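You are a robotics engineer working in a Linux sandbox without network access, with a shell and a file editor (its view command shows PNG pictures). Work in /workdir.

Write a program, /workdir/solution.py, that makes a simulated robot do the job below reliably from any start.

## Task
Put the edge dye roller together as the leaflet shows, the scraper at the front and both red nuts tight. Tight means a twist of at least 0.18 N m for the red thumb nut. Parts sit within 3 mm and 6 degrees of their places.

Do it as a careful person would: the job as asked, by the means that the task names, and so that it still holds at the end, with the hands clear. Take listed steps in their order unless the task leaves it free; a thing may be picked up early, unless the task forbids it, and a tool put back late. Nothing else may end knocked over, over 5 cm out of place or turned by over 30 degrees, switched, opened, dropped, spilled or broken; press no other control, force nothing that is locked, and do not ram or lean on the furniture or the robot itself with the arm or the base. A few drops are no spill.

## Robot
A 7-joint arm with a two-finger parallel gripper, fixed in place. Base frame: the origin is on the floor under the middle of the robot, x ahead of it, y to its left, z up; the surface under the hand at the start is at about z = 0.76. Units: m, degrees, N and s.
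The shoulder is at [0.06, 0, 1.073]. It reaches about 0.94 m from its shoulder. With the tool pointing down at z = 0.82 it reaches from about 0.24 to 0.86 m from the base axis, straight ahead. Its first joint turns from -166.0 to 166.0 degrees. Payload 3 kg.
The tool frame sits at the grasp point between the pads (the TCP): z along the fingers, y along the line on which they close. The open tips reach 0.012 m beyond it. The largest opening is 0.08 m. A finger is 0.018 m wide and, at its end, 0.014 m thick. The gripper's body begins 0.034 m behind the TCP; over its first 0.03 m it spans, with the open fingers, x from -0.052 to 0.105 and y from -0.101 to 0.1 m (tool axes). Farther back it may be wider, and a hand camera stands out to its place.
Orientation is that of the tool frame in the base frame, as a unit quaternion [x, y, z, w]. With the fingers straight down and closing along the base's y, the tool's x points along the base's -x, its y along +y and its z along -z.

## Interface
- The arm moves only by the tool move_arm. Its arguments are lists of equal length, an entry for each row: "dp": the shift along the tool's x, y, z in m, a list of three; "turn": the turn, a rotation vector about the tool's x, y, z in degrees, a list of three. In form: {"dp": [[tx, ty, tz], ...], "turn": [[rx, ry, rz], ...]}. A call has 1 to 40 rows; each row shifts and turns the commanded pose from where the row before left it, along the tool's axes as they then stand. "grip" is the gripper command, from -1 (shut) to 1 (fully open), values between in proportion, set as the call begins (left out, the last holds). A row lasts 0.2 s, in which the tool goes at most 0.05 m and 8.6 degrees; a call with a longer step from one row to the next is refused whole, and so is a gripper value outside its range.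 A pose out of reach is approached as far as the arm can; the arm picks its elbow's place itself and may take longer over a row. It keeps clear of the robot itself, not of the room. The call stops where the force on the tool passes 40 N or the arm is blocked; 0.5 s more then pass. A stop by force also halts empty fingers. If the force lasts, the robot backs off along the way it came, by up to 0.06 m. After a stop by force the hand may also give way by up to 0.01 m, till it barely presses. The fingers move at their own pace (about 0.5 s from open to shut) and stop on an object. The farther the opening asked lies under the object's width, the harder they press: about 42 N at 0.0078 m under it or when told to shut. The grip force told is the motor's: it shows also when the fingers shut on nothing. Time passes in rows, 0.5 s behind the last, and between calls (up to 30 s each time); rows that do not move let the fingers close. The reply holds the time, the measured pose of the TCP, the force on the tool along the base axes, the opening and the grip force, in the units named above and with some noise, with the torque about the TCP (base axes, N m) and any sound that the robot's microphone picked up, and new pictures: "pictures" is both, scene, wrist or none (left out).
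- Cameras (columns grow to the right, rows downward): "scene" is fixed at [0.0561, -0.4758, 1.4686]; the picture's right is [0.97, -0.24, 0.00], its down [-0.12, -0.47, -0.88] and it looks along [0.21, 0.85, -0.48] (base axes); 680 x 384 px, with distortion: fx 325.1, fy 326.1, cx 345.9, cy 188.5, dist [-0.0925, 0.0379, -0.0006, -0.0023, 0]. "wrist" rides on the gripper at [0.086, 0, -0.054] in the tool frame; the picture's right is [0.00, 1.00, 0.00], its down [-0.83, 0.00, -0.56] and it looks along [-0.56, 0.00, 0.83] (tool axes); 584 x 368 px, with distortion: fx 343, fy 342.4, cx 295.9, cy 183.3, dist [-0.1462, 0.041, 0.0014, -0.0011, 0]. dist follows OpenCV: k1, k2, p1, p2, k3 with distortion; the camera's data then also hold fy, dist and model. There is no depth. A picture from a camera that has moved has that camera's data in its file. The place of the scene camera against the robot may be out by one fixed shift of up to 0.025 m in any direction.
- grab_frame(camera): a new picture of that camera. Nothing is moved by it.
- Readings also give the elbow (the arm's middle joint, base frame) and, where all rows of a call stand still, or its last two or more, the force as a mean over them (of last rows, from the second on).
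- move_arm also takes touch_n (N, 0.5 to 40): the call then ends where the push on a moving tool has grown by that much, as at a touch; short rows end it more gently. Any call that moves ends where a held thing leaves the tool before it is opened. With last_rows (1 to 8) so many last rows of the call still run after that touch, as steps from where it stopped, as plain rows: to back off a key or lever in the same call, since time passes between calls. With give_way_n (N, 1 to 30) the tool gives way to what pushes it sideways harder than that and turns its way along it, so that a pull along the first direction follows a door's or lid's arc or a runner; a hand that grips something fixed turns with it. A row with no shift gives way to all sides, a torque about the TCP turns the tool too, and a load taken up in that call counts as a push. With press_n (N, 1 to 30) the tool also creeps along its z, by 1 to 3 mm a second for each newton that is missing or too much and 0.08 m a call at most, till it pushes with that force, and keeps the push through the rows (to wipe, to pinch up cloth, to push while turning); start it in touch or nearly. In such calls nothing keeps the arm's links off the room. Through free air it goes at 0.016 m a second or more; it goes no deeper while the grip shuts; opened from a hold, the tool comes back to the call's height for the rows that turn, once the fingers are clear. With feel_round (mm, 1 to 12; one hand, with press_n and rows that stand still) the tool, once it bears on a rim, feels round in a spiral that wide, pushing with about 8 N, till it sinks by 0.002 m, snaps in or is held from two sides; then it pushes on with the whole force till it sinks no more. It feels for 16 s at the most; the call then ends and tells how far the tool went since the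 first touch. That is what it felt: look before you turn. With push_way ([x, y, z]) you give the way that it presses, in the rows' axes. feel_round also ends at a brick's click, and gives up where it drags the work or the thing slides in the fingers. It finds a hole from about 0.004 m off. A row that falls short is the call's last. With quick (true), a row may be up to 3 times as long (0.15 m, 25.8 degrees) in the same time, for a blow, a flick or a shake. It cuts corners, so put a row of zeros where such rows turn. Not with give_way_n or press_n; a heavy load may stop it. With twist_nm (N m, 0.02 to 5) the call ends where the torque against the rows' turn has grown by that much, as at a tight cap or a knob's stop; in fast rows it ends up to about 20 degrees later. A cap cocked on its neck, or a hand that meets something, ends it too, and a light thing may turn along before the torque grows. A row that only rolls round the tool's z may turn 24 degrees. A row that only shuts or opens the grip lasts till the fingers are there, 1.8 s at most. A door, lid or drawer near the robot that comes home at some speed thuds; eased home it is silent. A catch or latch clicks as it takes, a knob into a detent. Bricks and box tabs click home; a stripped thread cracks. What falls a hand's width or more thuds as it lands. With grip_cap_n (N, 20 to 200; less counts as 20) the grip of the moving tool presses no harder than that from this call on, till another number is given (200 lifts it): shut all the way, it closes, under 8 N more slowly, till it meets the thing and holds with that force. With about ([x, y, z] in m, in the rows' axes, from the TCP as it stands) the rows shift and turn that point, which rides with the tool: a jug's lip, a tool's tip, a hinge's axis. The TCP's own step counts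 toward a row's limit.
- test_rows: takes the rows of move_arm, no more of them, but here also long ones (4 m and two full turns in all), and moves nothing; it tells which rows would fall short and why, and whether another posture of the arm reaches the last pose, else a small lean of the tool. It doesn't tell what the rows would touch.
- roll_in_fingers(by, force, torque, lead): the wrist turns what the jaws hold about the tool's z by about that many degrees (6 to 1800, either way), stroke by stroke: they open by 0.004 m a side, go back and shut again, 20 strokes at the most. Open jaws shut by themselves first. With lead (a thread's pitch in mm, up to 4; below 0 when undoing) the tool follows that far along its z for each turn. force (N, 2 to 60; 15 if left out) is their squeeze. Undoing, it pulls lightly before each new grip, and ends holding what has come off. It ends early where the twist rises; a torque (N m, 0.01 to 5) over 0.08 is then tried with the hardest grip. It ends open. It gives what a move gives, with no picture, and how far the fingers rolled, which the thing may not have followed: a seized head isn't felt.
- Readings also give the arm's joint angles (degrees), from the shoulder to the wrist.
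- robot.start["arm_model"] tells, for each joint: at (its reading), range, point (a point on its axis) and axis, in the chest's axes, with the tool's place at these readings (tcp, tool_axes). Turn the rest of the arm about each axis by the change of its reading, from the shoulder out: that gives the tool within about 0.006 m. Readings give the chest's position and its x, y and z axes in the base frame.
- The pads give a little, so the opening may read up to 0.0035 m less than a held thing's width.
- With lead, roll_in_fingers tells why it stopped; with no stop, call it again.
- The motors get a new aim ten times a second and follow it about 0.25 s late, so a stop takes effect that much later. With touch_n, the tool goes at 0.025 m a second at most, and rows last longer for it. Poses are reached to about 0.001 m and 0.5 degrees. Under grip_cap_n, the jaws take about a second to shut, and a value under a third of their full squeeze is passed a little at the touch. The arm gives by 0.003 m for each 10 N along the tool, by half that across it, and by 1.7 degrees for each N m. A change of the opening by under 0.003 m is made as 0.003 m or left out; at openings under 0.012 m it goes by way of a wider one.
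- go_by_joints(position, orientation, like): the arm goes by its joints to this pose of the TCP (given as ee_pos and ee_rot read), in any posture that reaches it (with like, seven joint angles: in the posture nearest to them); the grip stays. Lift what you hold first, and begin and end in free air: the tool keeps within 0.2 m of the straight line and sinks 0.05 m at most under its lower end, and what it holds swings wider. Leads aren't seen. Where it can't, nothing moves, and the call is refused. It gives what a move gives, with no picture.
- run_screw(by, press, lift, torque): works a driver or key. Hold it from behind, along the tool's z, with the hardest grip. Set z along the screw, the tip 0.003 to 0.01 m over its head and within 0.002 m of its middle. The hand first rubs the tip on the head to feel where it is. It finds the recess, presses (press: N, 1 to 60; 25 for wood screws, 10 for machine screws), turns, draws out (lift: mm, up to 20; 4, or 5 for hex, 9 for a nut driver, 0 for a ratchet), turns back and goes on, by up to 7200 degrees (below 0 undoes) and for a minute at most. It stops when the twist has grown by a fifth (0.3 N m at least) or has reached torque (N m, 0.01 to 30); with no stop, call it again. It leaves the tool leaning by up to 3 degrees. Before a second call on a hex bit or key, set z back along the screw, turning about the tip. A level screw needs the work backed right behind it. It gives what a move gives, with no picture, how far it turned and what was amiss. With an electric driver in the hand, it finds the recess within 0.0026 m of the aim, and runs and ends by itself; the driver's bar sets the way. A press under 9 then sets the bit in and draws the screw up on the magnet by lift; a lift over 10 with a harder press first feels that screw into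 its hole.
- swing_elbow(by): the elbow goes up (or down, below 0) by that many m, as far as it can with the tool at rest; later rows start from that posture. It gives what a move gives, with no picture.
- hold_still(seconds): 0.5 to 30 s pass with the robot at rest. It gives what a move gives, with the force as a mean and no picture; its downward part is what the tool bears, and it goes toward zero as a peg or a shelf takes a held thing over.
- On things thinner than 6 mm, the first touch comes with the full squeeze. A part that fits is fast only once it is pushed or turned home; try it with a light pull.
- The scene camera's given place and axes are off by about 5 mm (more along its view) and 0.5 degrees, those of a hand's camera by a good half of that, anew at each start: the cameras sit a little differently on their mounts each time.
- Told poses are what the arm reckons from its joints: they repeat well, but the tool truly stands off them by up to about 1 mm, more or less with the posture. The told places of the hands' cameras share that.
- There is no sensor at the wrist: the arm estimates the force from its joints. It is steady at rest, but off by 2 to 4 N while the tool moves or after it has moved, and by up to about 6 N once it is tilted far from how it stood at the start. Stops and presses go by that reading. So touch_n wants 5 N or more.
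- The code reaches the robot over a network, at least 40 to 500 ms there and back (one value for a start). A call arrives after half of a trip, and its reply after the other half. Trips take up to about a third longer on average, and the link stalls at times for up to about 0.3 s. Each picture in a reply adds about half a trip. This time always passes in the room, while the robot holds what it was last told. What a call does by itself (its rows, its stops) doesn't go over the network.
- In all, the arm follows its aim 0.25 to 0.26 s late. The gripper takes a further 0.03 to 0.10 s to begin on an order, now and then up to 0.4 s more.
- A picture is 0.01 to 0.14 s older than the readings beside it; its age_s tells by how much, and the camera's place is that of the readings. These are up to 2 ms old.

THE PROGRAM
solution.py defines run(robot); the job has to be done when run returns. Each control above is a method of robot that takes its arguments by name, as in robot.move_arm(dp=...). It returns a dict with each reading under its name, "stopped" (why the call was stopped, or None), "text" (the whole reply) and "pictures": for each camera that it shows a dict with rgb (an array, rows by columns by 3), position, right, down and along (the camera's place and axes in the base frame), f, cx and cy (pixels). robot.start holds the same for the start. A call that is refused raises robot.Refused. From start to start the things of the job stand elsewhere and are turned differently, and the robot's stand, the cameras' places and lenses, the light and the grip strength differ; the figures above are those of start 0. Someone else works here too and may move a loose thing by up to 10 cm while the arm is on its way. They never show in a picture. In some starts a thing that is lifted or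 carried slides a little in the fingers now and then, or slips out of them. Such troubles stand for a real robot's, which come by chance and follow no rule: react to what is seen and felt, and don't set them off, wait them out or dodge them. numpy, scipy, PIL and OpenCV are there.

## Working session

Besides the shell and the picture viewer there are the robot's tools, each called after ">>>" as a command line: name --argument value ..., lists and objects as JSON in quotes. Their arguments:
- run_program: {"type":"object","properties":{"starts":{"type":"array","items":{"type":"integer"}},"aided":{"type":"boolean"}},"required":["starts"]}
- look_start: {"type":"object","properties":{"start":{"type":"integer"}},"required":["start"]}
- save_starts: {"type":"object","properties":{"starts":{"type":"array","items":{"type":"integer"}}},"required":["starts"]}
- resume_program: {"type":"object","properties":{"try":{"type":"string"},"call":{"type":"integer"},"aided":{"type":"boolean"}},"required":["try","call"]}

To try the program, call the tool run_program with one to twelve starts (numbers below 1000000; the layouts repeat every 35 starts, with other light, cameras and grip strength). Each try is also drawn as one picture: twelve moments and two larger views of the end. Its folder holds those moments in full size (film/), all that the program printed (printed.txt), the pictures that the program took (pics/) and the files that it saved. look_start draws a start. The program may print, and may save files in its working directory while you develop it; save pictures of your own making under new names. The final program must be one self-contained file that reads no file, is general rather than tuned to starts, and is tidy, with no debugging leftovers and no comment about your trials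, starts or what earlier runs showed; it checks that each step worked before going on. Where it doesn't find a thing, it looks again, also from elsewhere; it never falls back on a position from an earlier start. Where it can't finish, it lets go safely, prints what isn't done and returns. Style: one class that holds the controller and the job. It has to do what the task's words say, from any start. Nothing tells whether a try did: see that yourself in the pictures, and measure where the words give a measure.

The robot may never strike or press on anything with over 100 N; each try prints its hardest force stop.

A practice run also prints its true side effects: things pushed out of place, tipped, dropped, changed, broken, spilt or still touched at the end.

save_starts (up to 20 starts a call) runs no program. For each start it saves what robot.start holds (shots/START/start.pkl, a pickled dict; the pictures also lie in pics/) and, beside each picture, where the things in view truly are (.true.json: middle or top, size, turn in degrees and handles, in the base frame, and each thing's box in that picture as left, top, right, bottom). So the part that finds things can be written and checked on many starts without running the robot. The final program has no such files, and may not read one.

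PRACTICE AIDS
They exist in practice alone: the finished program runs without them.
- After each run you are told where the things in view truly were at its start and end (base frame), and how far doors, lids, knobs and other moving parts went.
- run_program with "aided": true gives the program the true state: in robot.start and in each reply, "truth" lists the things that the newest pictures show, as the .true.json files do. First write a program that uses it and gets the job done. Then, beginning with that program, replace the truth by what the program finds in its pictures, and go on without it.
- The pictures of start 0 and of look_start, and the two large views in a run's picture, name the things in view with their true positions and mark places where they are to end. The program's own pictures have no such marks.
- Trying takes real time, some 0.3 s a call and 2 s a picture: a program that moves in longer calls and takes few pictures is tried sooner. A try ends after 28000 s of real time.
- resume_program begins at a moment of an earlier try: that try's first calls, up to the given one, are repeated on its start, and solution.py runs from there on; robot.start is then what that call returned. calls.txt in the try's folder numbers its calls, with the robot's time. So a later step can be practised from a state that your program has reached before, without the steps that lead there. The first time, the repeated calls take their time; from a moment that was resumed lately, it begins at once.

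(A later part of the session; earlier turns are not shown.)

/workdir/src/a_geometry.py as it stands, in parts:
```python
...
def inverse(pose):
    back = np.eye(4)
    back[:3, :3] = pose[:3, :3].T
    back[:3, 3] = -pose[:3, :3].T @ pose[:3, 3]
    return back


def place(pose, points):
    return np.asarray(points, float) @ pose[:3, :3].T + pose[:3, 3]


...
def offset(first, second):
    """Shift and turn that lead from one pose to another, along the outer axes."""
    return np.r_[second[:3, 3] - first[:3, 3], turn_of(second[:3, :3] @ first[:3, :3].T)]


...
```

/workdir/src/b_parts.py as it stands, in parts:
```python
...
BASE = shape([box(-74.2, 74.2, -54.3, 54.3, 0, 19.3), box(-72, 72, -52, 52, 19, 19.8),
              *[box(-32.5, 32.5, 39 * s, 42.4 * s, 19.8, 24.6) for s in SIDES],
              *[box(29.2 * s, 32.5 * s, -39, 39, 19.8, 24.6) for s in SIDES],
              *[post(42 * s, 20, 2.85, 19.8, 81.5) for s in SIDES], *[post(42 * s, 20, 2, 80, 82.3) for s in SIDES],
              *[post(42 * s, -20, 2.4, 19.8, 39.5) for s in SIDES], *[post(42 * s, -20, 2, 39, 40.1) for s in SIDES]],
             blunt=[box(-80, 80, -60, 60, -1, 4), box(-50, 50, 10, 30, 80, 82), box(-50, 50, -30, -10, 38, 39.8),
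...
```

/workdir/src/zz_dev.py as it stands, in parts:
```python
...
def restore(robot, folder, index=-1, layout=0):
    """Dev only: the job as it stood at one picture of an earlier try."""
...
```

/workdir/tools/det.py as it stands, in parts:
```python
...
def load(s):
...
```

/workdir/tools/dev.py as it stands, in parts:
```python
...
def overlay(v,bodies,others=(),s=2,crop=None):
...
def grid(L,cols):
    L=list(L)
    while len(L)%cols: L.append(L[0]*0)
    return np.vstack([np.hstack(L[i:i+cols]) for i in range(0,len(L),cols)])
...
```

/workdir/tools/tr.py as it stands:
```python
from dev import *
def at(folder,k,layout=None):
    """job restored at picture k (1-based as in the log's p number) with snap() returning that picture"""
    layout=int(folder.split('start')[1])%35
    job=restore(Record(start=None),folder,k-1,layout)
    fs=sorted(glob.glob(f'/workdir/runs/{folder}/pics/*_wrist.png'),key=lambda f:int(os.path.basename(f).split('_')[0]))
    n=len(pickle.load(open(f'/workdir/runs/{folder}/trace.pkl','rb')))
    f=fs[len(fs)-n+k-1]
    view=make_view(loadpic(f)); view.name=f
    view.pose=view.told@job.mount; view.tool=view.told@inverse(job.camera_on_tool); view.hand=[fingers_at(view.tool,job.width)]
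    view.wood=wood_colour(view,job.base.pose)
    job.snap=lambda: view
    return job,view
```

>>> run_program --starts '[1,2,4,5,6,7,8,9,10,11,12,13]' --aided true

```text
start 1: the program ran to its end; ended at 385 s after 169 calls; force stops 0; side effects: none; picture: runs/019_start1/film.png
truly, at the start (base frame, m): dye tank middle [0.621, 0.326, 0.784], turned 40.0 degrees; orange scraper middle [0.429, 0.557, 0.788], turned -45.0 degrees; bearing block middle [0.531, 0.466, 0.791], turned -34.0 degrees; bearing block middle [0.503, 0.589, 0.791], turned -45.0 degrees; brass roller middle [0.737, 0.256, 0.794], turned -45.0 degrees; fence plate middle [0.811, 0.331, 0.777], turned -45.0 degrees; red thumb nut middle [0.807, 0.186, 0.781], turned -45.0 degrees; red thumb nut middle [0.882, 0.253, 0.781], turned -45.0 degrees
truly, at the end (base frame, m): dye tank middle [0.676, 0.437, 0.804], turned -45.0 degrees; orange scraper middle [0.66, 0.419, 0.812], turned -45.0 degrees; bearing block middle [0.647, 0.467, 0.811], turned -45.0 degrees; bearing block middle [0.707, 0.407, 0.811], turned -45.0 degrees; brass roller middle [0.677, 0.437, 0.825], turned -45.0 degrees; fence plate middle [0.811, 0.33, 0.777], turned -45.0 degrees; red thumb nut middle [0.807, 0.185, 0.781], turned -45.0 degrees; red thumb nut middle [0.882, 0.253, 0.781], turned -45.0 degrees; dye roller base middle [0.676, 0.436, 0.81], turned -45.0 degrees; dye roller board middle [0.655, 0.415, 0.778], turned -45.0 degrees; cobbler's hammer middle [0.988, 0.478, 0.774], turned -84.0 degrees; dye roller leaflet middle [1.061, 0.045, 0.893], turned -48.0 degrees; leather offcut middle [1.173, 0.494, 0.761], its own corners [[1.175, 0.548, 0.761], [1.15, 0.446, 0.761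], [1.171, 0.441, 0.761], [1.197, 0.542, 0.761]], 100% lying open
[c169 p56] NO GRASP fence plate
Not finished: the fence plate is not in place

start 2: the program ran to its end; ended at 70 s after 22 calls; force stops 0; side effects: none; picture: runs/019_start2/film.png
truly, at the start (base frame, m): dye tank middle [0.438, 0.263, 0.783], turned 42.0 degrees; orange scraper middle [0.288, 0.486, 0.788], turned -45.0 degrees; bearing block middle [0.305, 0.566, 0.791], turned -28.0 degrees; bearing block middle [0.334, 0.442, 0.791], turned 124.0 degrees; brass roller middle [0.595, 0.186, 0.794], turned -45.0 degrees; fence plate middle [0.67, 0.26, 0.777], turned -45.0 degrees; red thumb nut middle [0.671, 0.135, 0.781], turned -43.0 degrees; red thumb nut middle [0.74, 0.182, 0.781], turned -45.0 degrees; dye roller base middle [0.535, 0.366, 0.81], turned -45.0 degrees; dye roller board middle [0.514, 0.345, 0.778], turned -45.0 degrees
truly, at the end (base frame, m): dye tank middle [0.438, 0.263, 0.783], turned 42.0 degrees; orange scraper middle [0.288, 0.486, 0.788], turned -45.0 degrees; bearing block middle [0.305, 0.566, 0.791], turned -28.0 degrees; bearing block middle [0.334, 0.442, 0.791], turned 124.0 degrees; brass roller middle [0.595, 0.186, 0.794], turned -45.0 degrees; fence plate middle [0.67, 0.26, 0.777], turned -45.0 degrees; red thumb nut middle [0.671, 0.135, 0.781], turned -43.0 degrees; red thumb nut middle [0.74, 0.182, 0.781], turned -45.0 degrees; dye roller board middle [0.514, 0.345, 0.778], turned -45.0 degrees; dye roller base middle [0.535, 0.366, 0.81], turned -45.0 degrees
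[c22 p11] NO GRASP dye tank
Not finished: the dye tank is not in place

start 4: the program ran to its end; ended at 315 s after 157 calls; force stops 0; side effects: none; picture: runs/019_start4/film.png
truly, at the start (base frame, m): dye tank middle [0.556, 0.395, 0.784], turned 114.0 degrees; orange scraper middle [0.429, 0.556, 0.788], turned -45.0 degrees; bearing block middle [0.421, 0.489, 0.789], turned 104.0 degrees; bearing block middle [0.445, 0.628, 0.791], turned -146.0 degrees; brass roller middle [0.737, 0.256, 0.794], turned -45.0 degrees; fence plate middle [0.811, 0.33, 0.777], turned -45.0 degrees; red thumb nut middle [0.808, 0.185, 0.781], turned -45.0 degrees; red thumb nut middle [0.851, 0.206, 0.781], turned -67.0 degrees
truly, at the end (base frame, m): dye tank middle [0.676, 0.436, 0.804], turned -45.0 degrees; orange scraper middle [0.659, 0.419, 0.812], turned -45.0 degrees; bearing block middle [0.707, 0.407, 0.811], turned 135.0 degrees; bearing block middle [0.647, 0.466, 0.811], turned 135.0 degrees; brass roller middle [0.677, 0.437, 0.825], turned -45.0 degrees; fence plate middle [0.811, 0.33, 0.777], turned -45.0 degrees; dye roller base middle [0.677, 0.436, 0.81], turned -45.0 degrees; dye roller board middle [0.656, 0.415, 0.778], turned -45.0 degrees; cobbler's hammer middle [0.988, 0.478, 0.774], turned -84.0 degrees; dye roller leaflet middle [1.113, 0.087, 0.893], turned -42.0 degrees; leather offcut middle [1.174, 0.494, 0.761], its own corners [[1.176, 0.547, 0.761], [1.15, 0.446, 0.761], [1.172, 0.44, 0.761], [1.197, 0.542, 0.761]], 100% lying open
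[c157 p56] NO GRASP fence plate
Not finished: the fence plate is not in place

start 5: the program ran to its end; ended at 389 s after 167 calls; force stops 0; side effects: none; picture: runs/019_start5/film.png
truly, at the start (base frame, m): dye tank middle [0.857, 0.03, 0.784], turned -90.0 degrees; orange scraper middle [0.747, 0.14, 0.788], turned -90.0 degrees; bearing block middle [0.705, -0.028, 0.791], turned -177.0 degrees; bearing block middle [0.804, 0.097, 0.791], turned -66.0 degrees; brass roller middle [0.752, -0.29, 0.794], turned -90.0 degrees; fence plate middle [0.867, -0.303, 0.777], turned -170.0 degrees; red thumb nut middle [0.752, -0.39, 0.781], turned -90.0 degrees; red thumb nut middle [0.852, -0.395, 0.781], turned -90.0 degrees
truly, at the end (base frame, m): dye tank middle [0.836, -0.119, 0.804], turned -90.0 degrees; orange scraper middle [0.812, -0.119, 0.812], turned -90.0 degrees; bearing block middle [0.837, -0.162, 0.811], turned 90.0 degrees; bearing block middle [0.837, -0.078, 0.811], turned -91.0 degrees; brass roller middle [0.838, -0.12, 0.825], turned -90.0 degrees; fence plate middle [0.867, -0.303, 0.777], turned -170.0 degrees; red thumb nut middle [0.752, -0.39, 0.781], turned -90.0 degrees; red thumb nut middle [0.852, -0.395, 0.781], turned -90.0 degrees; dye roller base middle [0.837, -0.12, 0.81], turned -90.0 degrees; dye roller board middle [0.807, -0.12, 0.778], turned -90.0 degrees; cobbler's hammer middle [1.087, -0.311, 0.774], turned -129.0 degrees; dye roller leaflet middle [0.909, -0.68, 0.893], turned -88.0 degrees; leather offcut middle [1.229, -0.431, 0.761], its own corners [[1.268, -0.395, 0.761], [1.179, -0.448, 0.761], [1.19, -0.467, 0.761], [1.279, -0.413, 0.761]], 100% lying open; letter d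 type middle [0.884, -0.275, 0.441], turned -90.0 degrees; letter r type middle [0.884, -0.318, 0.441], turned -90.0 degrees
[c167 p57] NO GRASP fence plate
Not finished: the fence plate is not in place

start 6: the program ran to its end; ended at 1031 s after 465 calls; force stops 0; side effects: none; picture: runs/019_start6/film.png
truly, at the start (base frame, m): dye tank middle [0.521, 0.432, 0.784], turned 176.0 degrees; orange scraper middle [0.429, 0.486, 0.788], turned -45.0 degrees; bearing block middle [0.479, 0.514, 0.791], turned -76.0 degrees; bearing block middle [0.618, 0.471, 0.791], turned -180.0 degrees; brass roller middle [0.737, 0.186, 0.794], turned -45.0 degrees; fence plate middle [0.822, 0.287, 0.777], turned -128.0 degrees; red thumb nut middle [0.807, 0.115, 0.781], turned -45.0 degrees; red thumb nut middle [0.88, 0.164, 0.781], turned 9.0 degrees
truly, at the end (base frame, m): dye tank middle [0.676, 0.367, 0.804], turned -45.0 degrees; orange scraper middle [0.659, 0.35, 0.812], turned -45.0 degrees; bearing block middle [0.706, 0.337, 0.811], turned -45.0 degrees; bearing block middle [0.647, 0.396, 0.811], turned 135.0 degrees; brass roller middle [0.676, 0.367, 0.825], turned -45.0 degrees; fence plate middle [0.676, 0.367, 0.841], turned -45.0 degrees; red thumb nut middle [0.661, 0.41, 0.849], turned -62.0 degrees; red thumb nut middle [0.72, 0.351, 0.849], turned -18.0 degrees; dye roller base middle [0.676, 0.367, 0.81], turned -45.0 degrees; dye roller board middle [0.655, 0.345, 0.778], turned -45.0 degrees; cobbler's hammer middle [0.988, 0.408, 0.774], turned -84.0 degrees
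[c321 p89] MISHAP the thumb nut is not where it was
DONE

start 7: the program ran to its end; ended at 420 s after 192 calls; force stops 0; side effects: none; picture: runs/019_start7/film.png
truly, at the start (base frame, m): dye tank middle [0.594, 0.522, 0.784], turned 122.0 degrees; orange scraper middle [0.464, 0.521, 0.788], turned -45.0 degrees; bearing block middle [0.592, 0.308, 0.788], turned -27.0 degrees; bearing block middle [0.498, 0.411, 0.789], turned -32.0 degrees; brass roller middle [0.772, 0.221, 0.794], turned -45.0 degrees; fence plate middle [0.868, 0.278, 0.777], turned -145.0 degrees; red thumb nut middle [0.843, 0.15, 0.781], turned -45.0 degrees; red thumb nut middle [0.917, 0.217, 0.781], turned -45.0 degrees
truly, at the end (base frame, m): dye tank middle [0.711, 0.401, 0.804], turned -45.0 degrees; orange scraper middle [0.694, 0.383, 0.812], turned -45.0 degrees; bearing block middle [0.742, 0.371, 0.811], turned 135.0 degrees; bearing block middle [0.682, 0.431, 0.811], turned -45.0 degrees; brass roller middle [0.712, 0.402, 0.825], turned -45.0 degrees; fence plate middle [0.868, 0.277, 0.777], turned -145.0 degrees; red thumb nut middle [0.843, 0.15, 0.781], turned -45.0 degrees; red thumb nut middle [0.917, 0.217, 0.781], turned -45.0 degrees; dye roller base middle [0.712, 0.401, 0.81], turned -45.0 degrees; dye roller board middle [0.691, 0.38, 0.778], turned -45.0 degrees; cobbler's hammer middle [1.024, 0.443, 0.774], turned -84.0 degrees; dye roller leaflet middle [1.081, 0.001, 0.893], turned -47.0 degrees; leather offcut middle [1.209, 0.459, 0.761], its own corners [[1.211, 0.512, 0.761], [1.185, 0.411, 0.761], [1.207, 0.406, 0.761], [1.232, 0.507, 0.761]], 100% lying open
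[c29 p12] MISHAP the dye tank slipped out of the fingers
[c192 p63] NO GRASP fence plate
Not finished: the fence plate is not in place

start 8: the program ran to its end; ended at 352 s after 163 calls; force stops 0; side effects: none; picture: runs/019_start8/film.png
truly, at the start (base frame, m): dye tank middle [0.443, 0.506, 0.784], turned -65.0 degrees; orange scraper middle [0.358, 0.557, 0.788], turned -45.0 degrees; bearing block middle [0.467, 0.403, 0.791], turned -77.0 degrees; bearing block middle [0.539, 0.552, 0.791], turned 36.0 degrees; brass roller middle [0.666, 0.256, 0.794], turned -45.0 degrees; fence plate middle [0.718, 0.355, 0.777], turned 42.0 degrees; red thumb nut middle [0.737, 0.186, 0.781], turned -45.0 degrees; red thumb nut middle [0.81, 0.232, 0.781], turned -28.0 degrees
truly, at the end (base frame, m): dye tank middle [0.606, 0.436, 0.804], turned -45.0 degrees; orange scraper middle [0.589, 0.419, 0.812], turned -45.0 degrees; bearing block middle [0.576, 0.467, 0.811], turned -45.0 degrees; bearing block middle [0.636, 0.407, 0.811], turned 135.0 degrees; brass roller middle [0.606, 0.437, 0.825], turned -45.0 degrees; fence plate middle [0.718, 0.355, 0.777], turned 42.0 degrees; red thumb nut middle [0.737, 0.186, 0.781], turned -45.0 degrees; dye roller base middle [0.606, 0.437, 0.81], turned -45.0 degrees; dye roller board middle [0.585, 0.415, 0.778], turned -45.0 degrees; cobbler's hammer middle [0.918, 0.478, 0.774], turned -84.0 degrees; leather offcut middle [1.103, 0.494, 0.761], its own corners [[1.105, 0.548, 0.761], [1.079, 0.446, 0.761], [1.101, 0.441, 0.761], [1.126, 0.542, 0.761]], 100% lying open; dye roller leaflet middle [1.011, 0.036, 0.893], turned -37.0 degrees
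[c163 p56] NO GRASP fence plate
Not finished: the fence plate is not in place

start 9: the program ran to its end; ended at 1173 s after 462 calls; force stops 0; side effects: none; picture: runs/019_start9/film.png
truly, at the start (base frame, m): dye tank middle [0.532, 0.489, 0.784], turned 147.0 degrees; orange scraper middle [0.359, 0.486, 0.788], turned -45.0 degrees; bearing block middle [0.4, 0.403, 0.791], turned -43.0 degrees; bearing block middle [0.375, 0.525, 0.791], turned -158.0 degrees; brass roller middle [0.666, 0.185, 0.794], turned -45.0 degrees; fence plate middle [0.754, 0.285, 0.777], turned 152.0 degrees; red thumb nut middle [0.737, 0.115, 0.781], turned -45.0 degrees; red thumb nut middle [0.811, 0.182, 0.781], turned -45.0 degrees
truly, at the end (base frame, m): dye tank middle [0.606, 0.364, 0.804], turned -45.0 degrees; orange scraper middle [0.589, 0.347, 0.812], turned -45.0 degrees; bearing block middle [0.577, 0.394, 0.811], turned -45.0 degrees; bearing block middle [0.636, 0.335, 0.811], turned 135.0 degrees; brass roller middle [0.607, 0.364, 0.825], turned -45.0 degrees; fence plate middle [0.607, 0.364, 0.841], turned -45.0 degrees; red thumb nut middle [0.591, 0.408, 0.849], turned -64.0 degrees; red thumb nut middle [0.65, 0.348, 0.849], turned -69.0 degrees; dye roller base middle [0.606, 0.364, 0.81], turned -45.0 degrees; dye roller board middle [0.585, 0.343, 0.778], turned -45.0 degrees; cobbler's hammer middle [0.918, 0.407, 0.774], turned -84.0 degrees
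DONE

start 10: the program ran to its end; ended at 1012 s after 456 calls; force stops 0; side effects: none; picture: runs/019_start10/film.png
truly, at the start (base frame, m): dye tank middle [0.445, 0.41, 0.784], turned 133.0 degrees; orange scraper middle [0.323, 0.592, 0.788], turned -45.0 degrees; bearing block middle [0.434, 0.537, 0.791], turned -122.0 degrees; bearing block middle [0.349, 0.619, 0.791], turned 15.0 degrees; brass roller middle [0.62, 0.281, 0.791], turned -165.0 degrees; fence plate middle [0.7, 0.382, 0.777], turned -35.0 degrees; red thumb nut middle [0.701, 0.221, 0.781], turned -45.0 degrees; red thumb nut middle [0.776, 0.288, 0.781], turned -45.0 degrees; dye roller board middle [0.549, 0.45, 0.778], turned -45.0 degrees; dye roller base middle [0.571, 0.472, 0.81], turned -45.0 degrees
truly, at the end (base frame, m): dye tank middle [0.571, 0.47, 0.804], turned -44.0 degrees; orange scraper middle [0.554, 0.452, 0.812], turned -45.0 degrees; bearing block middle [0.601, 0.44, 0.811], turned 136.0 degrees; bearing block middle [0.541, 0.499, 0.811], turned -44.0 degrees; brass roller middle [0.57, 0.469, 0.825], turned 135.0 degrees; fence plate middle [0.571, 0.469, 0.841], turned -44.0 degrees; red thumb nut middle [0.555, 0.513, 0.849], turned -61.0 degrees; red thumb nut middle [0.615, 0.455, 0.849], turned -76.0 degrees; dye roller base middle [0.571, 0.47, 0.81], turned -44.0 degrees; dye roller board middle [0.55, 0.449, 0.778], turned -45.0 degrees; cobbler's hammer middle [0.882, 0.513, 0.774], turned -84.0 degrees
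[c193 p65] MISHAP the thumb nut is not where it was
DONE

start 11: the program ran to its end; ended at 312 s after 156 calls; force stops 0; side effects: none; picture: runs/019_start11/film.png
truly, at the start (base frame, m): dye tank middle [0.549, 0.592, 0.784], turned -45.0 degrees; orange scraper middle [0.394, 0.592, 0.788], turned -45.0 degrees; bearing block middle [0.445, 0.514, 0.791], turned 169.0 degrees; bearing block middle [0.462, 0.634, 0.791], turned -4.0 degrees; brass roller middle [0.686, 0.286, 0.791], turned -112.0 degrees; fence plate middle [0.786, 0.374, 0.777], turned -124.0 degrees; red thumb nut middle [0.772, 0.221, 0.781], turned -45.0 degrees; red thumb nut middle [0.841, 0.274, 0.781], turned -159.0 degrees
truly, at the end (base frame, m): dye tank middle [0.641, 0.472, 0.804], turned -45.0 degrees; orange scraper middle [0.624, 0.455, 0.812], turned -45.0 degrees; bearing block middle [0.445, 0.514, 0.791], turned 169.0 degrees; bearing block middle [0.462, 0.634, 0.791], turned -4.0 degrees; brass roller middle [0.683, 0.287, 0.791], turned -112.0 degrees; fence plate middle [0.786, 0.374, 0.777], turned -124.0 degrees; red thumb nut middle [0.772, 0.221, 0.781], turned -45.0 degrees; red thumb nut middle [0.841, 0.274, 0.781], turned -159.0 degrees; dye roller base middle [0.641, 0.472, 0.81], turned -45.0 degrees; dye roller board middle [0.62, 0.45, 0.778], turned -45.0 degrees; dye roller leaflet middle [1.092, 0.132, 0.893], turned -46.0 degrees; cobbler's hammer middle [0.953, 0.513, 0.774], turned -84.0 degrees
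[c75 p28] NOT SITTING
[c79 p30] MISHAP the scraper is not where it was
[c106 p43] MISHAP the scraper is not where it was
[c133 p56] MISHAP the scraper is not where it was
Not finished: the scraper is not in place

start 12: the program ran to its end; ended at 325 s after 161 calls; force stops 0; side effects: none; picture: runs/019_start12/film.png
truly, at the start (base frame, m): dye tank middle [0.534, 0.455, 0.784], turned 40.0 degrees; orange scraper middle [0.464, 0.451, 0.788], turned -45.0 degrees; bearing block middle [0.498, 0.355, 0.791], turned -94.0 degrees; bearing block middle [0.529, 0.572, 0.791], turned -97.0 degrees; brass roller middle [0.772, 0.15, 0.794], turned -45.0 degrees; fence plate middle [0.618, 0.252, 0.777], turned -65.0 degrees; red thumb nut middle [0.843, 0.08, 0.781], turned -45.0 degrees; red thumb nut middle [0.895, 0.116, 0.781], turned -13.0 degrees
truly, at the end (base frame, m): dye tank middle [0.711, 0.33, 0.804], turned -45.0 degrees; orange scraper middle [0.694, 0.313, 0.812], turned -45.0 degrees; bearing block middle [0.682, 0.361, 0.811], turned -45.0 degrees; bearing block middle [0.742, 0.301, 0.811], turned -45.0 degrees; brass roller middle [0.713, 0.331, 0.825], turned -45.0 degrees; fence plate middle [0.618, 0.252, 0.777], turned -65.0 degrees; dye roller board middle [0.691, 0.309, 0.778], turned -45.0 degrees; dye roller base middle [0.712, 0.331, 0.81], turned -45.0 degrees
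[c161 p56] NO GRASP fence plate
Not finished: the fence plate is not in place

start 13: the program ran to its end; ended at 1009 s after 478 calls; force stops 0; side effects: none; picture: runs/019_start13/film.png
truly, at the start (base frame, m): dye tank middle [0.517, 0.568, 0.784], turned -121.0 degrees; orange scraper middle [0.429, 0.486, 0.788], turned -45.0 degrees; bearing block middle [0.486, 0.486, 0.791], turned 45.0 degrees; bearing block middle [0.584, 0.293, 0.791], turned -40.0 degrees; brass roller middle [0.721, 0.174, 0.791], turned 57.0 degrees; fence plate middle [0.811, 0.26, 0.777], turned -45.0 degrees; red thumb nut middle [0.808, 0.115, 0.781], turned -45.0 degrees; red thumb nut middle [0.865, 0.15, 0.781], turned -162.0 degrees; dye roller board middle [0.655, 0.344, 0.778], turned -45.0 degrees; dye roller base middle [0.677, 0.366, 0.81], turned -45.0 degrees
truly, at the end (base frame, m): dye tank middle [0.671, 0.363, 0.804], turned -45.0 degrees; orange scraper middle [0.654, 0.347, 0.812], turned -45.0 degrees; bearing block middle [0.702, 0.334, 0.811], turned -45.0 degrees; bearing block middle [0.642, 0.393, 0.811], turned -45.0 degrees; brass roller middle [0.673, 0.364, 0.825], turned 135.0 degrees; fence plate middle [0.673, 0.363, 0.841], turned -45.0 degrees; red thumb nut middle [0.656, 0.407, 0.849], turned -43.0 degrees; red thumb nut middle [0.716, 0.348, 0.849], turned 180.0 degrees; dye roller base middle [0.672, 0.363, 0.81], turned -45.0 degrees; dye roller board middle [0.653, 0.343, 0.778], turned -45.0 degrees; cobbler's hammer middle [0.988, 0.407, 0.774], turned -84.0 degrees
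DONE
```

```bash
cd /workdir; echo S7; grep -n -B8 -A22 "MISHAP" runs/019_start7/log.txt | cut -c1-200; echo S6; grep -B3 -A14 MISHAP runs/019_start6/log.txt | cut -c1-160; echo S10;  grep -B3 -A14 MISHAP runs/019_start10/log.txt | cut -c1-160; echo S11; grep -B14 -A4 "NOT SIT" runs/019_start11/log.txt | cut -c1-160
```

```text
S7
7-[c18 p9]    fence plate [ 198.02   23.43   -0.42    0.15    0.4  -100.14] 0.71
8-[c18 p9]    thumb nut [270.   -84.46  -0.79  -0.47   0.18   1.9 ] 0.73
9-[c18 p9]    thumb nut [275.1   15.52  -0.32   0.09  -0.35   0.78] 0.72
10-[c22 p11] inspect dye tank [0.71 0.64] [-0.19 -0.25 -0.16 -0.19  0.23  0.06]
11-[c22 p11] plan dye tank 11.79 [9.   4.59] 74 [   0.     -0.42   29.97 -123.13 -123.13   -8.61]
12-[c25 p12] refit dye tank 0.71 [ 0.07 -0.06  0.01 -0.25  0.05 -0.05]
13-[c28 p12] gripped 55.4 24.3 [-0.5  1.3  2.4]
14-[c29 p12]    stopped: stopped in row 5: the held thing left the tool; the commanded pose is now the measured one [-1.  -0.1  0.5]
15:[c29 p12] MISHAP the dye tank slipped out of the fingers
16-[c36 p15]    scraper [-259.91  -90.56   -0.09   -0.6     0.25 -179.92] 0.6
17-[c36 p15]    bearing block [-158.48 -138.42   -1.39   15.07   -1.41   13.35] 0.64
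18-[c36 p15]    bearing block [ -17.68 -145.61   -3.02   13.25   -2.5    19.47] 0.58
19-[c36 p15]    roller [170.28 -84.57  23.98  -0.72   0.04 179.88] 0.59
20-[c36 p15]    fence plate [ 198.02   23.43   -0.42    0.15    0.4  -100.14] 0.71
21-[c36 p15]    thumb nut [270.   -84.46  -0.79  -0.47   0.18   1.9 ] 0.73
22-[c36 p15]    thumb nut [275.1   15.52  -0.32   0.09  -0.35   0.78] 0.72
23-[c36 p15]    dye tank [-168.23    2.44    0.12    0.27   -0.3   167.11] 0.68
24-[c40 p17] inspect dye tank [0.7  0.64] [ 0.29  0.12 -0.66  0.06  0.02 -0.05]
25-[c40 p17] plan dye tank 11.76 [9.   4.59] 74 [   0.     -0.42   29.97 -123.13 -123.13   -8.61]
26-[c43 p18] refit dye tank 0.71 [-0.03 -0.26  0.49 -0.28  0.06 -0.03]
27-[c46 p18] gripped 55.4 23.6 [0.3 0.5 1.8]
28-[c49 p19] sight dye tank [0.67 0.67] [-0.26  0.07  0.04  0.02  0.09 -0.08]
29-[c49 p19]   base 0.54 [ 0.71 -0.55 -0.38  0.08  0.1   0.04]
30-[c49 p19]   off [-1.3  -1.79 21.71  0.03  0.1  -0.31]
31-[c55 p20] sight dye tank [0.67 0.67] [-0.07  0.03 -0.02  0.03 -0.01  0.02]
32-[c55 p20]   base 0.53 [-0.07  0.03 -0.03  0.1   0.15 -0.06]
33-[c55 p20]   off [-0.37 -0.42 19.9   0.07  0.12  0.2 ]
34-[c57 p21] sight dye tank [0.67 0.67] [-0.06  0.06  0.01  0.    0.02 -0.  ]
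35-[c57 p21]   base 0.54 [-0.   -0.19 -0.06  0.09  0.12  0.02]
36-[c57 p21]   off [ 0.71 -0.1  14.17 -0.18 -0.35 -0.31]
37-[c59 p22] sight dye tank [0.66 0.67] [-0.07  0.08 -0.03 -0.03 -0.03 -0.03]
S6
[c318 p88] inspect thumb nut [0.74 0.74] [-0.21  0.03  0.56 -0.06  0.17 -2.36]
[c318 p88] plan thumb nut 18.78 [6.61 7.26] 45.6 [ -1.18  -0.32  23.24 -20.38 154.81   4.33]
[c321 p89] refit thumb nut 0.0 [ 0.66  0.68 -0.01 -0.01  0.13 -0.  ]
[c321 p89] MISHAP the thumb nut is not where it was
[c328 p92]    dye tank [ 0.  0. 20.  0.  0.  0.] 0.72
[c328 p92]    scraper [  0.  -25.1  24.3   0.    0.    0. ] 0.62
[c328 p92]    bearing block [ 42.   0.  20.   0.   0. 180.] 0.75
[c328 p92]    bearing block [-42.   0.  20.   0.   0.   0.] 0.73
[c328 p92]    roller [ 0.  0. 56.  0.  0.  0.] 0.56
[c328 p92]    fence plate [ 0.  0. 64.  0.  0.  0.] 0.67
[c328 p92]    thumb nut [-42.    20.    68.58   0.     0.     0.  ] 0.69
[c328 p92]    thumb nut [216.2    1.52   1.08  -0.22   0.19  -1.01] 0.75
[c332 p94] inspect thumb nut [0.74 0.74] [   0.32    0.31   -1.24   -1.37    0.42 -179.92]
[c332 p94] plan thumb nut 7.64 [ 9.02 11.88] 45.6 [   0.4    -0.11   23.47 -177.     23.3    12.38]
[c335 p95] refit thumb nut 0.7 [ 0.24 -0.35  0.52  0.1  -0.23 -0.02]
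[c343 p95] gripped 27.4 28.3 [-0.7 -1.1  0.7]
[c346 p96] sight thumb nut [0.69 0.69] [-0.68 -0.24 -0.38  0.02 -0.13 -0.  ]
[c346 p96]   base 0.66 [ 0.32  0.63  0.31  0.02 -0.04 -0.13]
S10
[c190 p64] inspect thumb nut [0.74 0.74] [  -0.77    0.02    1.1    -1.14    0.57 -179.09]
[c190 p64] plan thumb nut 3.03 [ 9.05 15.56] 45.6 [  0.     0.    23.5  178.46  23.49   0.  ]
[c193 p65] refit thumb nut 0.0 [ 0.75 -0.61  0.12  0.02  0.02 -0.  ]
[c193 p65] MISHAP the thumb nut is not where it was
[c200 p68]    dye tank [ 0.  0. 20.  0.  0.  0.] 0.71
[c200 p68]    scraper [  0.  -25.1  24.3   0.    0.  180. ] 0.67
[c200 p68]    bearing block [-42.   0.  20.   0.   0. 180.] 0.72
[c200 p68]    bearing block [42.  0. 20.  0.  0.  0.] 0.77
[c200 p68]    roller [ 0.  0. 56.  0.  0.  0.] 0.56
[c200 p68]    fence plate [-0.22  0.09 63.83 -0.21  0.13  0.26] 0.7
[c200 p68]    thumb nut [275.48  13.69  -0.3   -0.09   0.28  -0.02] 0.76
[c200 p68]    thumb nut [211.98 -10.26   0.39  -0.4    0.45  -0.77] 0.76
[c204 p70] inspect thumb nut [0.75 0.75] [ 0.7  -0.41  0.15 -0.5  -0.41 -1.51]
[c204 p70] plan thumb nut 2.74 [ 9.07 15.56] 45.6 [   0.      0.     23.5   142.8  -109.58    0.  ]
[c207 p71] refit thumb nut 0.73 [ 0.24  0.17  0.23 -0.12  0.14 -0.01]
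[c210 p71] gripped 26.7 35.9 [ 0.4 -0.7 -1.2]
[c213 p72] sight thumb nut [0.53 0.54] [ 0.26 -0.61 -1.11 -0.55  0.06  0.  ]
[c213 p72]   base 0.62 [ 0.6  -0.38  0.56 -0.01  0.07  0.19]
S11
[c65 p24]   base 0.53 [ 0.2  -0.19 -0.11  0.09 -0.03 -0.  ]
[c65 p24]   off [-0.47 -0.47 41.91 -1.77  2.3   0.11]
[c67 p25] sight scraper [0.58 0.58] [-0.24 -0.02 -0.18  0.1  -0.7   0.35]
[c67 p25]   base 0.52 [ 0.07  0.1   0.34  0.12 -0.02  0.01]
[c67 p25]   off [-0.65 -0.41 35.2  -0.9   0.69 -0.31]
[c69 p26] sight scraper [0.61 0.62] [ 0.82  0.03 -0.99  0.02  3.28  0.28]
[c69 p26]   base 0.53 [-0.53 -0.12 -0.07  0.1  -0.04  0.01]
[c69 p26]   off [ 1.17  0.78 29.99  2.54 -2.13 -0.18]
[c71 p27] sight scraper [0.5  0.59] [-1.34 -0.11  1.44  0.19 -3.45 -0.13]
[c71 p27]   base 0.5 [ 0.4  -0.16  0.28  0.11 -0.04 -0.  ]
[c71 p27]   off [-0.8  -0.66 10.47 -2.16  2.38 -0.12]
[c72 p27]   lowered [-0.24  0.33 -0.33 -0.27 -0.06 -0.08] [-1.3 -0.3  1.7]
[c75 p28]   base 0.53 [-0.1   0.22 -0.3   0.08 -0.01  0.01]
[c75 p28] sits scraper 0.66 [ 1.03  1.4   2.27  1.68 -1.59 -0.41]
[c75 p28] NOT SITTING
[c79 p30] inspect scraper [0.05 0.05] [  -0.59    0.53   -1.11    1.7     5.07 -179.64]
[c79 p30] MISHAP the scraper is not where it was
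[c86 p33]    dye tank [ 0.  0. 20.  0.  0.  0.] 0.69
[c86 p33]    bearing block [-241.74  -11.77    0.9     0.27   -0.18   40.79] 0.7
```

```bash
cd /workdir && for s in 1 4 5 6 7 8 9 10 11 12 13; do echo "== $s"; grep -E "sight|lowered|sits|it sank|gave up|feel" runs/019_start$s/log.txt | python -c "
import sys,re,numpy as np
first=None
for l in sys.stdin:
    a=[np.array(x.split(),float) for x in re.findall(r'\[([-0-9. e]+)\]',l)]
    if 'sight' in l:
        if np.abs(a[1]).max()>2.0 or a[0][0]<.45: print(l.rstrip()[:150])
    elif 'lowered' in l:
        if abs(a[0][2])>1.3: print(l.rstrip()[:150])
    elif 'sits' in l:
        if np.abs(a[0]).max()>1.3 or float(re.search(r' (0\.\d+) ',l).group(1))<.5: print(l.rstrip()[:150])
    else: print(l.rstrip()[:150])
"; done
```

```text
== 1
[c102 p35]   lowered [ 0.29  0.43  1.99 -0.14  0.01 -0.24] [3.9 1.8 0.8]
== 4
[c65 p24] sight scraper [0.72 0.73] [ 0.66  0.04 -0.63  0.13  3.51  0.07]
[c94 p34]   lowered [ 0.1  -0.24 44.34  0.12 -0.21 -0.11] [ 0.6  0.6 -1. ]
[c95 p34]    stopped: stopped in row 2: it sank and bears again, or is held from two sides; the commanded pose is now the measured o [ 0.8  0.3 -0.1]
== 5
[c30 p13] sight dye tank [0.47 0.68] [ 0.01  0.08  3.8  -0.26  0.1   0.1 ]
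[c56 p21] sight scraper [0.61 0.68] [-2.25 -0.81 -0.76  0.28 -1.44  0.28]
[c64 p24] sight scraper [0.71 0.71] [ 0.66 -0.01 -0.66  0.24  3.48  0.07]
[c66 p25] sight scraper [0.52 0.64] [-0.47  0.04  0.64 -0.07 -3.51  0.01]
[c96 p35]   lowered [ 0.77  0.15  2.7  -0.05 -0.14 -0.06] [ 6.3 -1.8 -0.5]
[c98 p36]   lowered [ 0.95 -0.89  1.45  0.39  1.42 -1.29] [ 3.3 -1.3  4.9]
[c101 p37] sits bearing block 0.66 [-0.66  0.2   0.13  0.52  0.28 -1.72]
[c118 p41] sight bearing block [0.26 0.68] [-0.98 -0.51 10.48 -0.06 -0.45 -0.15]
== 6
[c93 p34]   lowered [-0.27  0.19 44.25 -0.   -0.07 -0.12] [ 0.1 -2.1  1.4]
[c94 p34]    stopped: stopped in row 2: it sank and bears again, or is held from two sides; the commanded pose is now the measured o [-1.4 -1.4  1.3]
== 7
[c79 p27] sight scraper [0.72 0.72] [ 0.39 -0.14  3.09  0.21  1.22  0.38]
[c156 p51]   lowered [0.58 0.05 2.16 0.05 0.12 0.1 ] [3.7 3.9 0.7]
[c157 p51]    stopped: stopped in row 2: it sank and bears again, or is held from two sides; the commanded pose is now the measured o [0.4 1.5 1.9]
[c176 p57] sight roller [0.38 0.6 ] [-0.74  0.67  5.04 -0.14 10.01  0.  ]
== 8
[c30 p13] sight dye tank [0.18 0.64] [ 2.47  0.19 10.09  0.59  1.2  -0.62]
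[c85 p30] sight bearing block [0.62 0.71] [-1.9  -0.41  1.99  0.41 -3.42 -0.22]
[c95 p34]   lowered [-0.19  0.53 43.99 -0.43  0.16 -0.02] [-2.   1.2  3.9]
[c96 p34]    stopped: stopped in row 2: it sank and bears again, or is held from two sides; the commanded pose is now the measured o [-0.7  1.1  1.4]
== 9
[c70 p24] sight scraper [0.71 0.71] [ 0.84 -0.05 -0.93  0.03  3.62 -0.25]
[c72 p25] sight scraper [0.51 0.61] [-0.74  0.17  0.74 -0.22 -3.85  0.15]
[c76 p26] sits scraper 0.46 [ 0.64 -0.48  0.61 -1.05 -1.91 -2.29]
[c133 p44]   lowered [ 0.95  0.25 43.98 -0.29 -0.1  -0.15] [-1.4 -0.7  0. ]
[c134 p44]    stopped: stopped in row 2: it sank and bears again, or is held from two sides; the commanded pose is now the measured o [-0.3 -0.6  0.5]
[c355 p93] sits thumb nut 0.71 [-0.28  1.53  1.65  0.27  0.41  0.  ]
== 10
[c101 p34]   lowered [-0.39  0.31 44.24  0.2  -0.23  0.03] [-0.9 -1.1  1.1]
[c102 p34]    stopped: stopped in row 2: it sank and bears again, or is held from two sides; the commanded pose is now the measured o [-0.3 -0.4  0.3]
== 11
[c62 p23] sight scraper [0.59 0.63] [0.85 0.35 1.08 0.6  2.24 0.18]
[c65 p24] sight scraper [0.65 0.65] [-1.13 -0.14 -0.77  0.37 -3.35 -0.07]
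[c69 p26] sight scraper [0.61 0.62] [ 0.82  0.03 -0.99  0.02  3.28  0.28]
[c71 p27] sight scraper [0.5  0.59] [-1.34 -0.11  1.44  0.19 -3.45 -0.13]
[c75 p28] sits scraper 0.66 [ 1.03  1.4   2.27  1.68 -1.59 -0.41]
== 12
== 13
[c46 p18]   lowered [ 0.42 -0.4   3.28 -0.31 -0.02  0.15] [-1.8 -1.2  0.2]
[c47 p18]    stopped: stopped in row 2: it sank and bears again, or is held from two sides; the commanded pose is now the measured o [-0.9  0.4 -1.2]
[c67 p24] sight scraper [0.64 0.64] [-0.03  2.11 -2.17 -2.42 -1.64  0.97]
[c81 p29] sits scraper 0.7 [-0.78  0.41  0.1  -1.45  0.21  0.52]
[c135 p46]   lowered [ 0.38 -0.47 61.47  0.03  0.26  0.14] [-2.  -0.1 -0.1]
[c136 p46]    stopped: stopped in row 2: it sank and bears again, or is held from two sides; the commanded pose is now the measured o [-0.7 -1.8 -0.4]
[c183 p60] sight fence plate [0.58 0.53] [ 2.38  0.95 -0.54 -0.35  1.78 -0.54]
[c362 p95] sits thumb nut 0.71 [ 1.48  0.38 -0.1   0.29  0.36 -0.  ]
```

```bash
cd /workdir
cat > tools/t4.py <<'EOF'
from tr import *
# t4.py folder k... : overlay of the state recorded at the NEXT picture on picture k
L=[]
f=sys.argv[1]
for k in map(int,sys.argv[2:]):
    job,v=at(f,k)
    nxt=restore(Record(start=None),f,min(k,len(pickle.load(open(f'/workdir/runs/{f}/trace.pkl','rb')))-1),int(f.split('start')[1])%35)
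    bodies=[p for p in nxt.parts]
    if nxt.held: nxt.held.pose=v.tool@nxt.held.in_hand
    c=place(v.tool,(0,0,30))
    L.append(overlay(v,bodies+[nxt.base],s=2.5,crop=(c,(900,700))))
cv2.imwrite('/workdir/view/a.png',grid(L,2))
EOF
cd tools && python t4.py 019_start11 24 25 26 28 29 30
```

```text
(no output)
```

View /workdir/view/a.png

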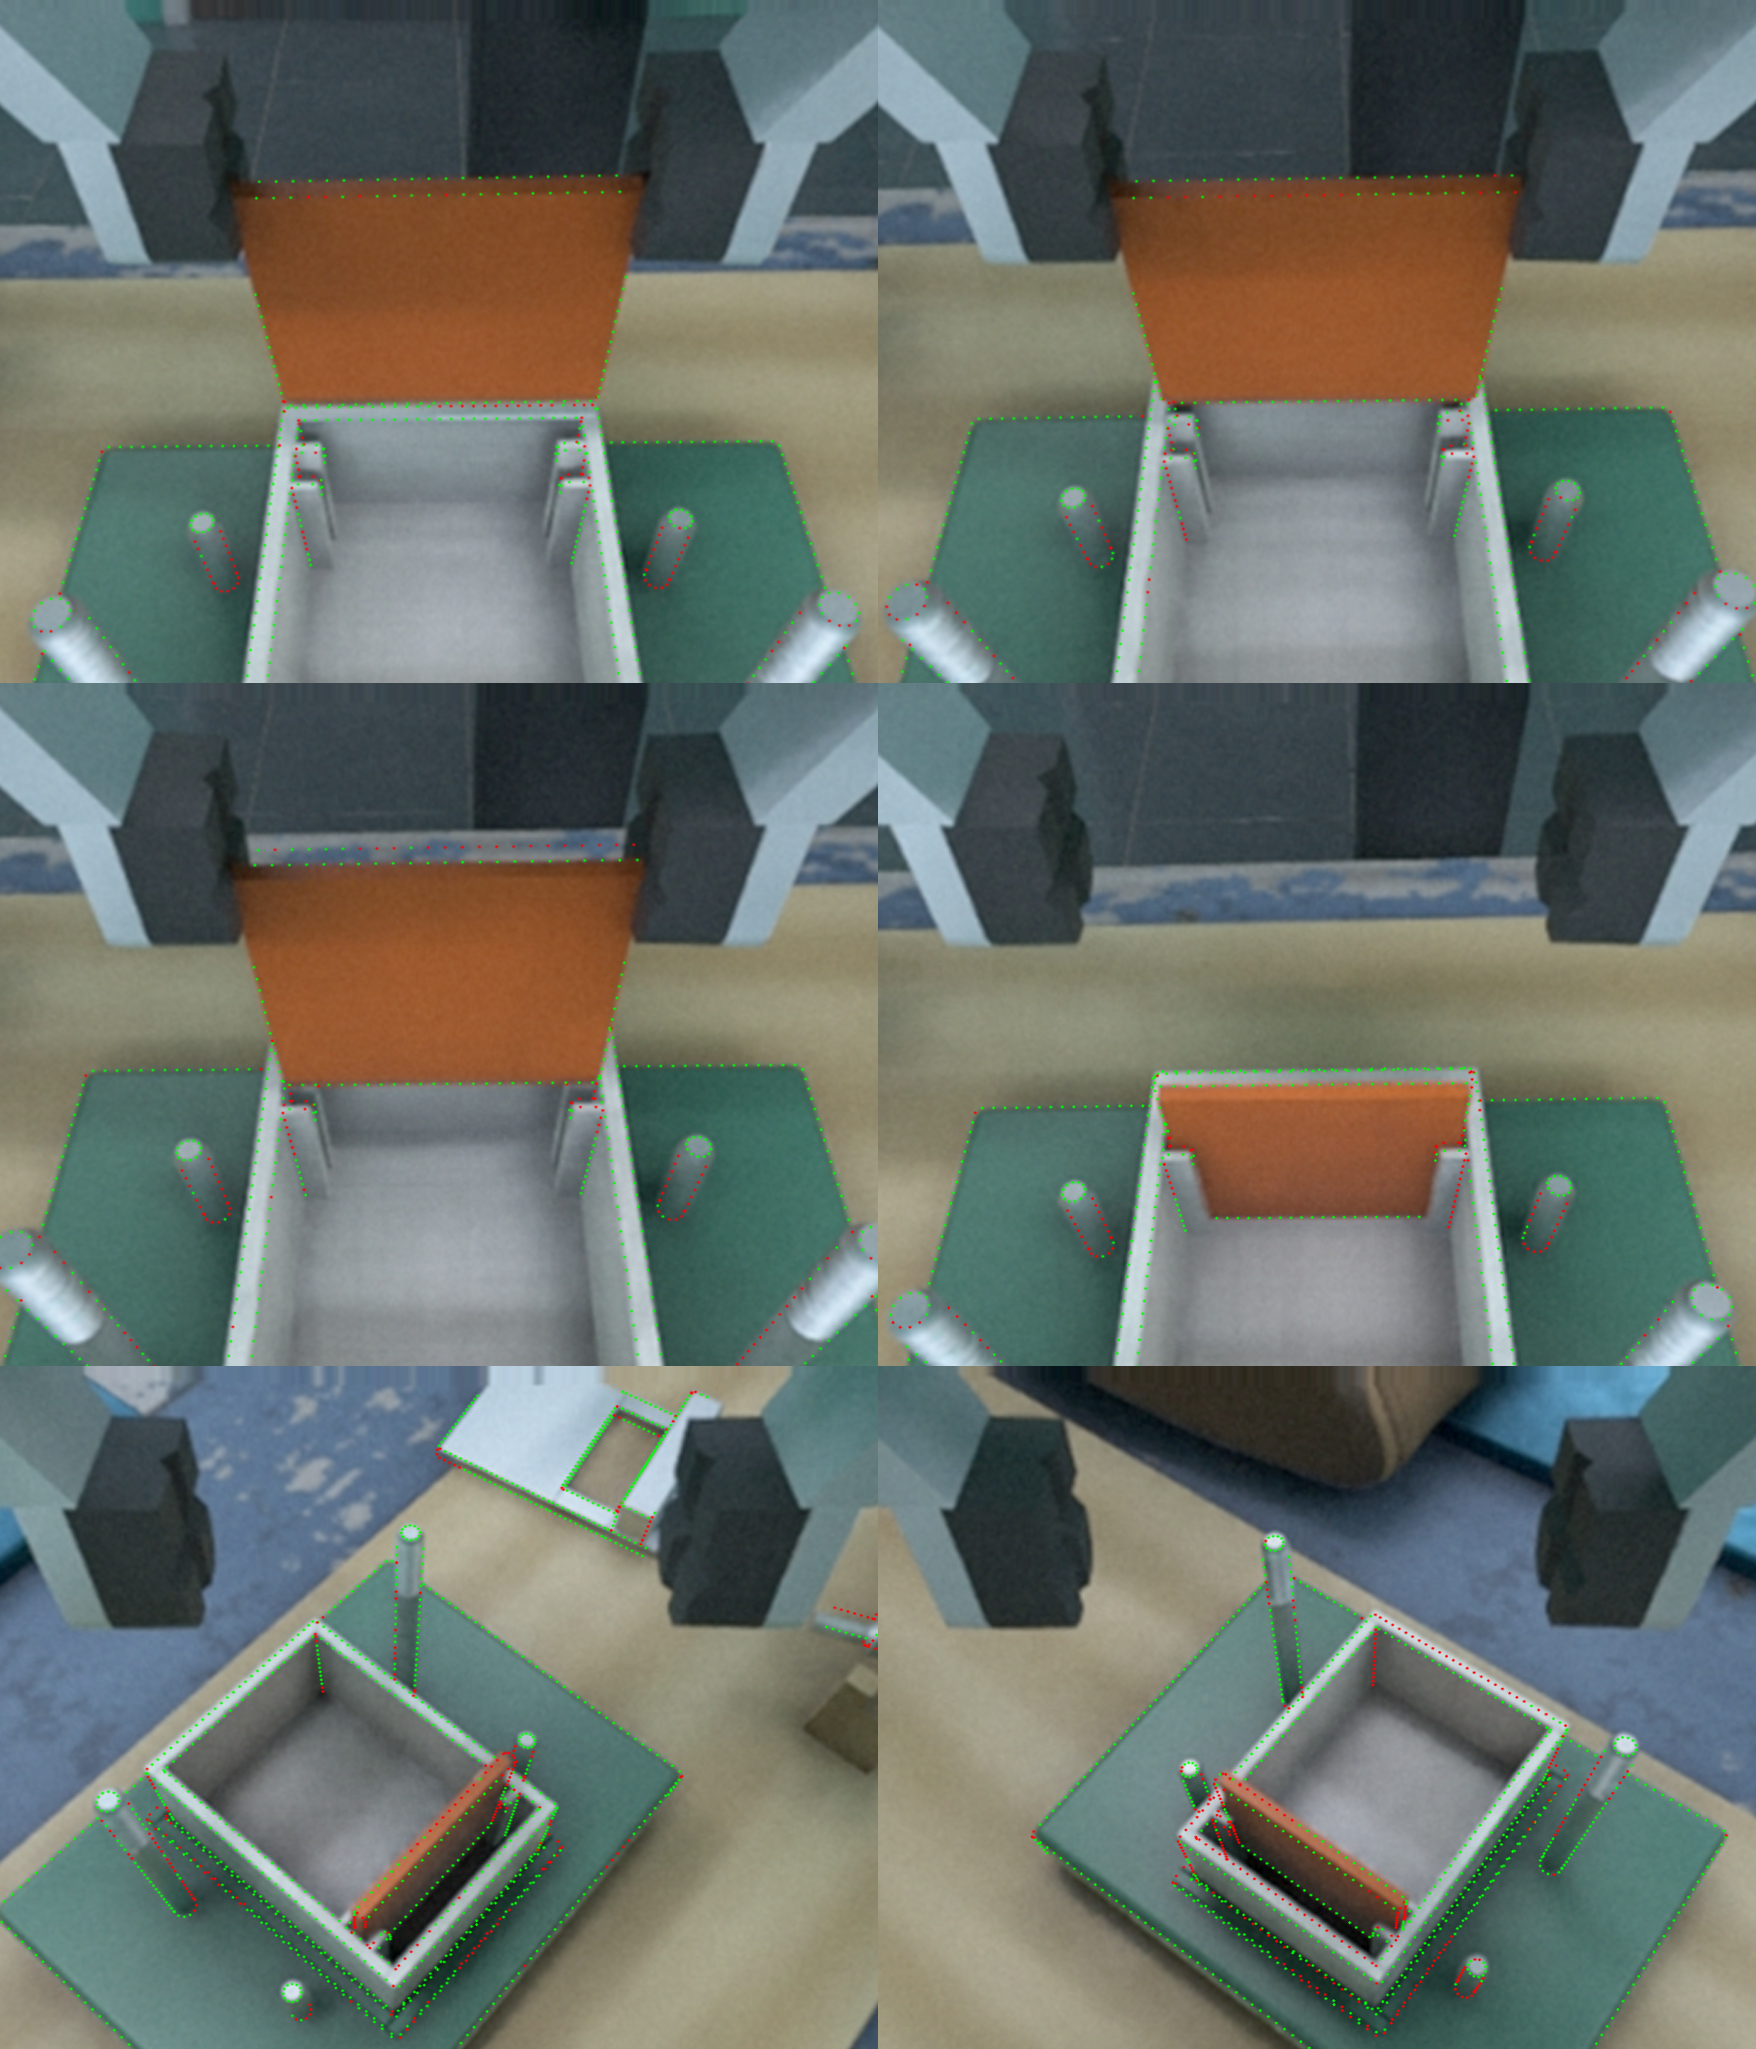

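```bash
cd /workdir/tools && grep -h "plan\|gripped" ../runs/019_start5/log.txt | cut -c1-140; python - <<'EOF'
from tr import *
L=[]
for f,k in (('019_start5',41),('019_start8',13),('019_start7',57),('019_start7',27)):
    job,v=at(f,k)
    nxt=restore(Record(start=None),f,k,int(f.split('start')[1])%35)
    nxt.held.pose=v.tool@nxt.held.in_hand
    print(f,k,offset(np.eye(4),nxt.held.grasp.tool),offset(np.eye(4),inverse(nxt.held.in_hand)), job.width)
    L.append(overlay(v,[nxt.held],s=2.2,crop=(place(v.tool,(0,0,30)),(800,600))))
cv2.imwrite('/workdir/view/a.png',grid(L,2))
EOF
```

```text
[c22 p11] plan dye tank 11.99 [9.   7.19] 21 [  0.  -36.5  28.  180.    0.    0. ]
[c27 p12] gripped 2.0 40.8 [ 0.5 -0.2 -0.8]
[c46 p19] plan scraper 6.37 [9.   3.76] 66 [  0.     0.    42.   127.28 127.28   0.  ]
[c53 p20] gripped 47.0 41.4 [-0.9 -0.3 -0.1]
[c74 p28] plan bearing block 5.54 [9.1 4. ] 32 [   0.    -18.     46.    127.28 -127.28    0.  ]
[c80 p29] gripped 13.1 41.6 [-1.3  0.3 -0.5]
[c105 p39] plan bearing block 9.55 [9.1 5. ] 78 [  0.   0.  41.   0. 180.   0.]
[c115 p40] gripped 59.8 41.2 [-0.2 -1.2 -0.3]
[c138 p49] plan roller 7.35 [2.76 9.1 ] 34 [  0.     0.    19.5  127.28 127.28   0.  ]
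[c146 p50] gripped 15.8 41.2 [-2.1 -0.3  0.3]
019_start5 41 [  0.   0.  41.   0. 180.   0.] [  -0.68    0.06   52.22   -0.28 -179.47    0.14] 59.2
019_start8 13 [   0.     -0.42   29.97 -123.13  123.13    8.61] [   0.43   -0.14   40.46 -121.97  123.26   10.53] 54.6
019_start7 57 [  0.     0.    19.5  127.28 127.28   0.  ] [ -0.17   4.73  24.06 122.08 122.18 -10.97] 15.8
019_start7 27 [   0.      0.     42.    127.28 -127.28    0.  ] [  -0.02   -0.63   45.22 -127.13  126.29    1.64] 47.0
```

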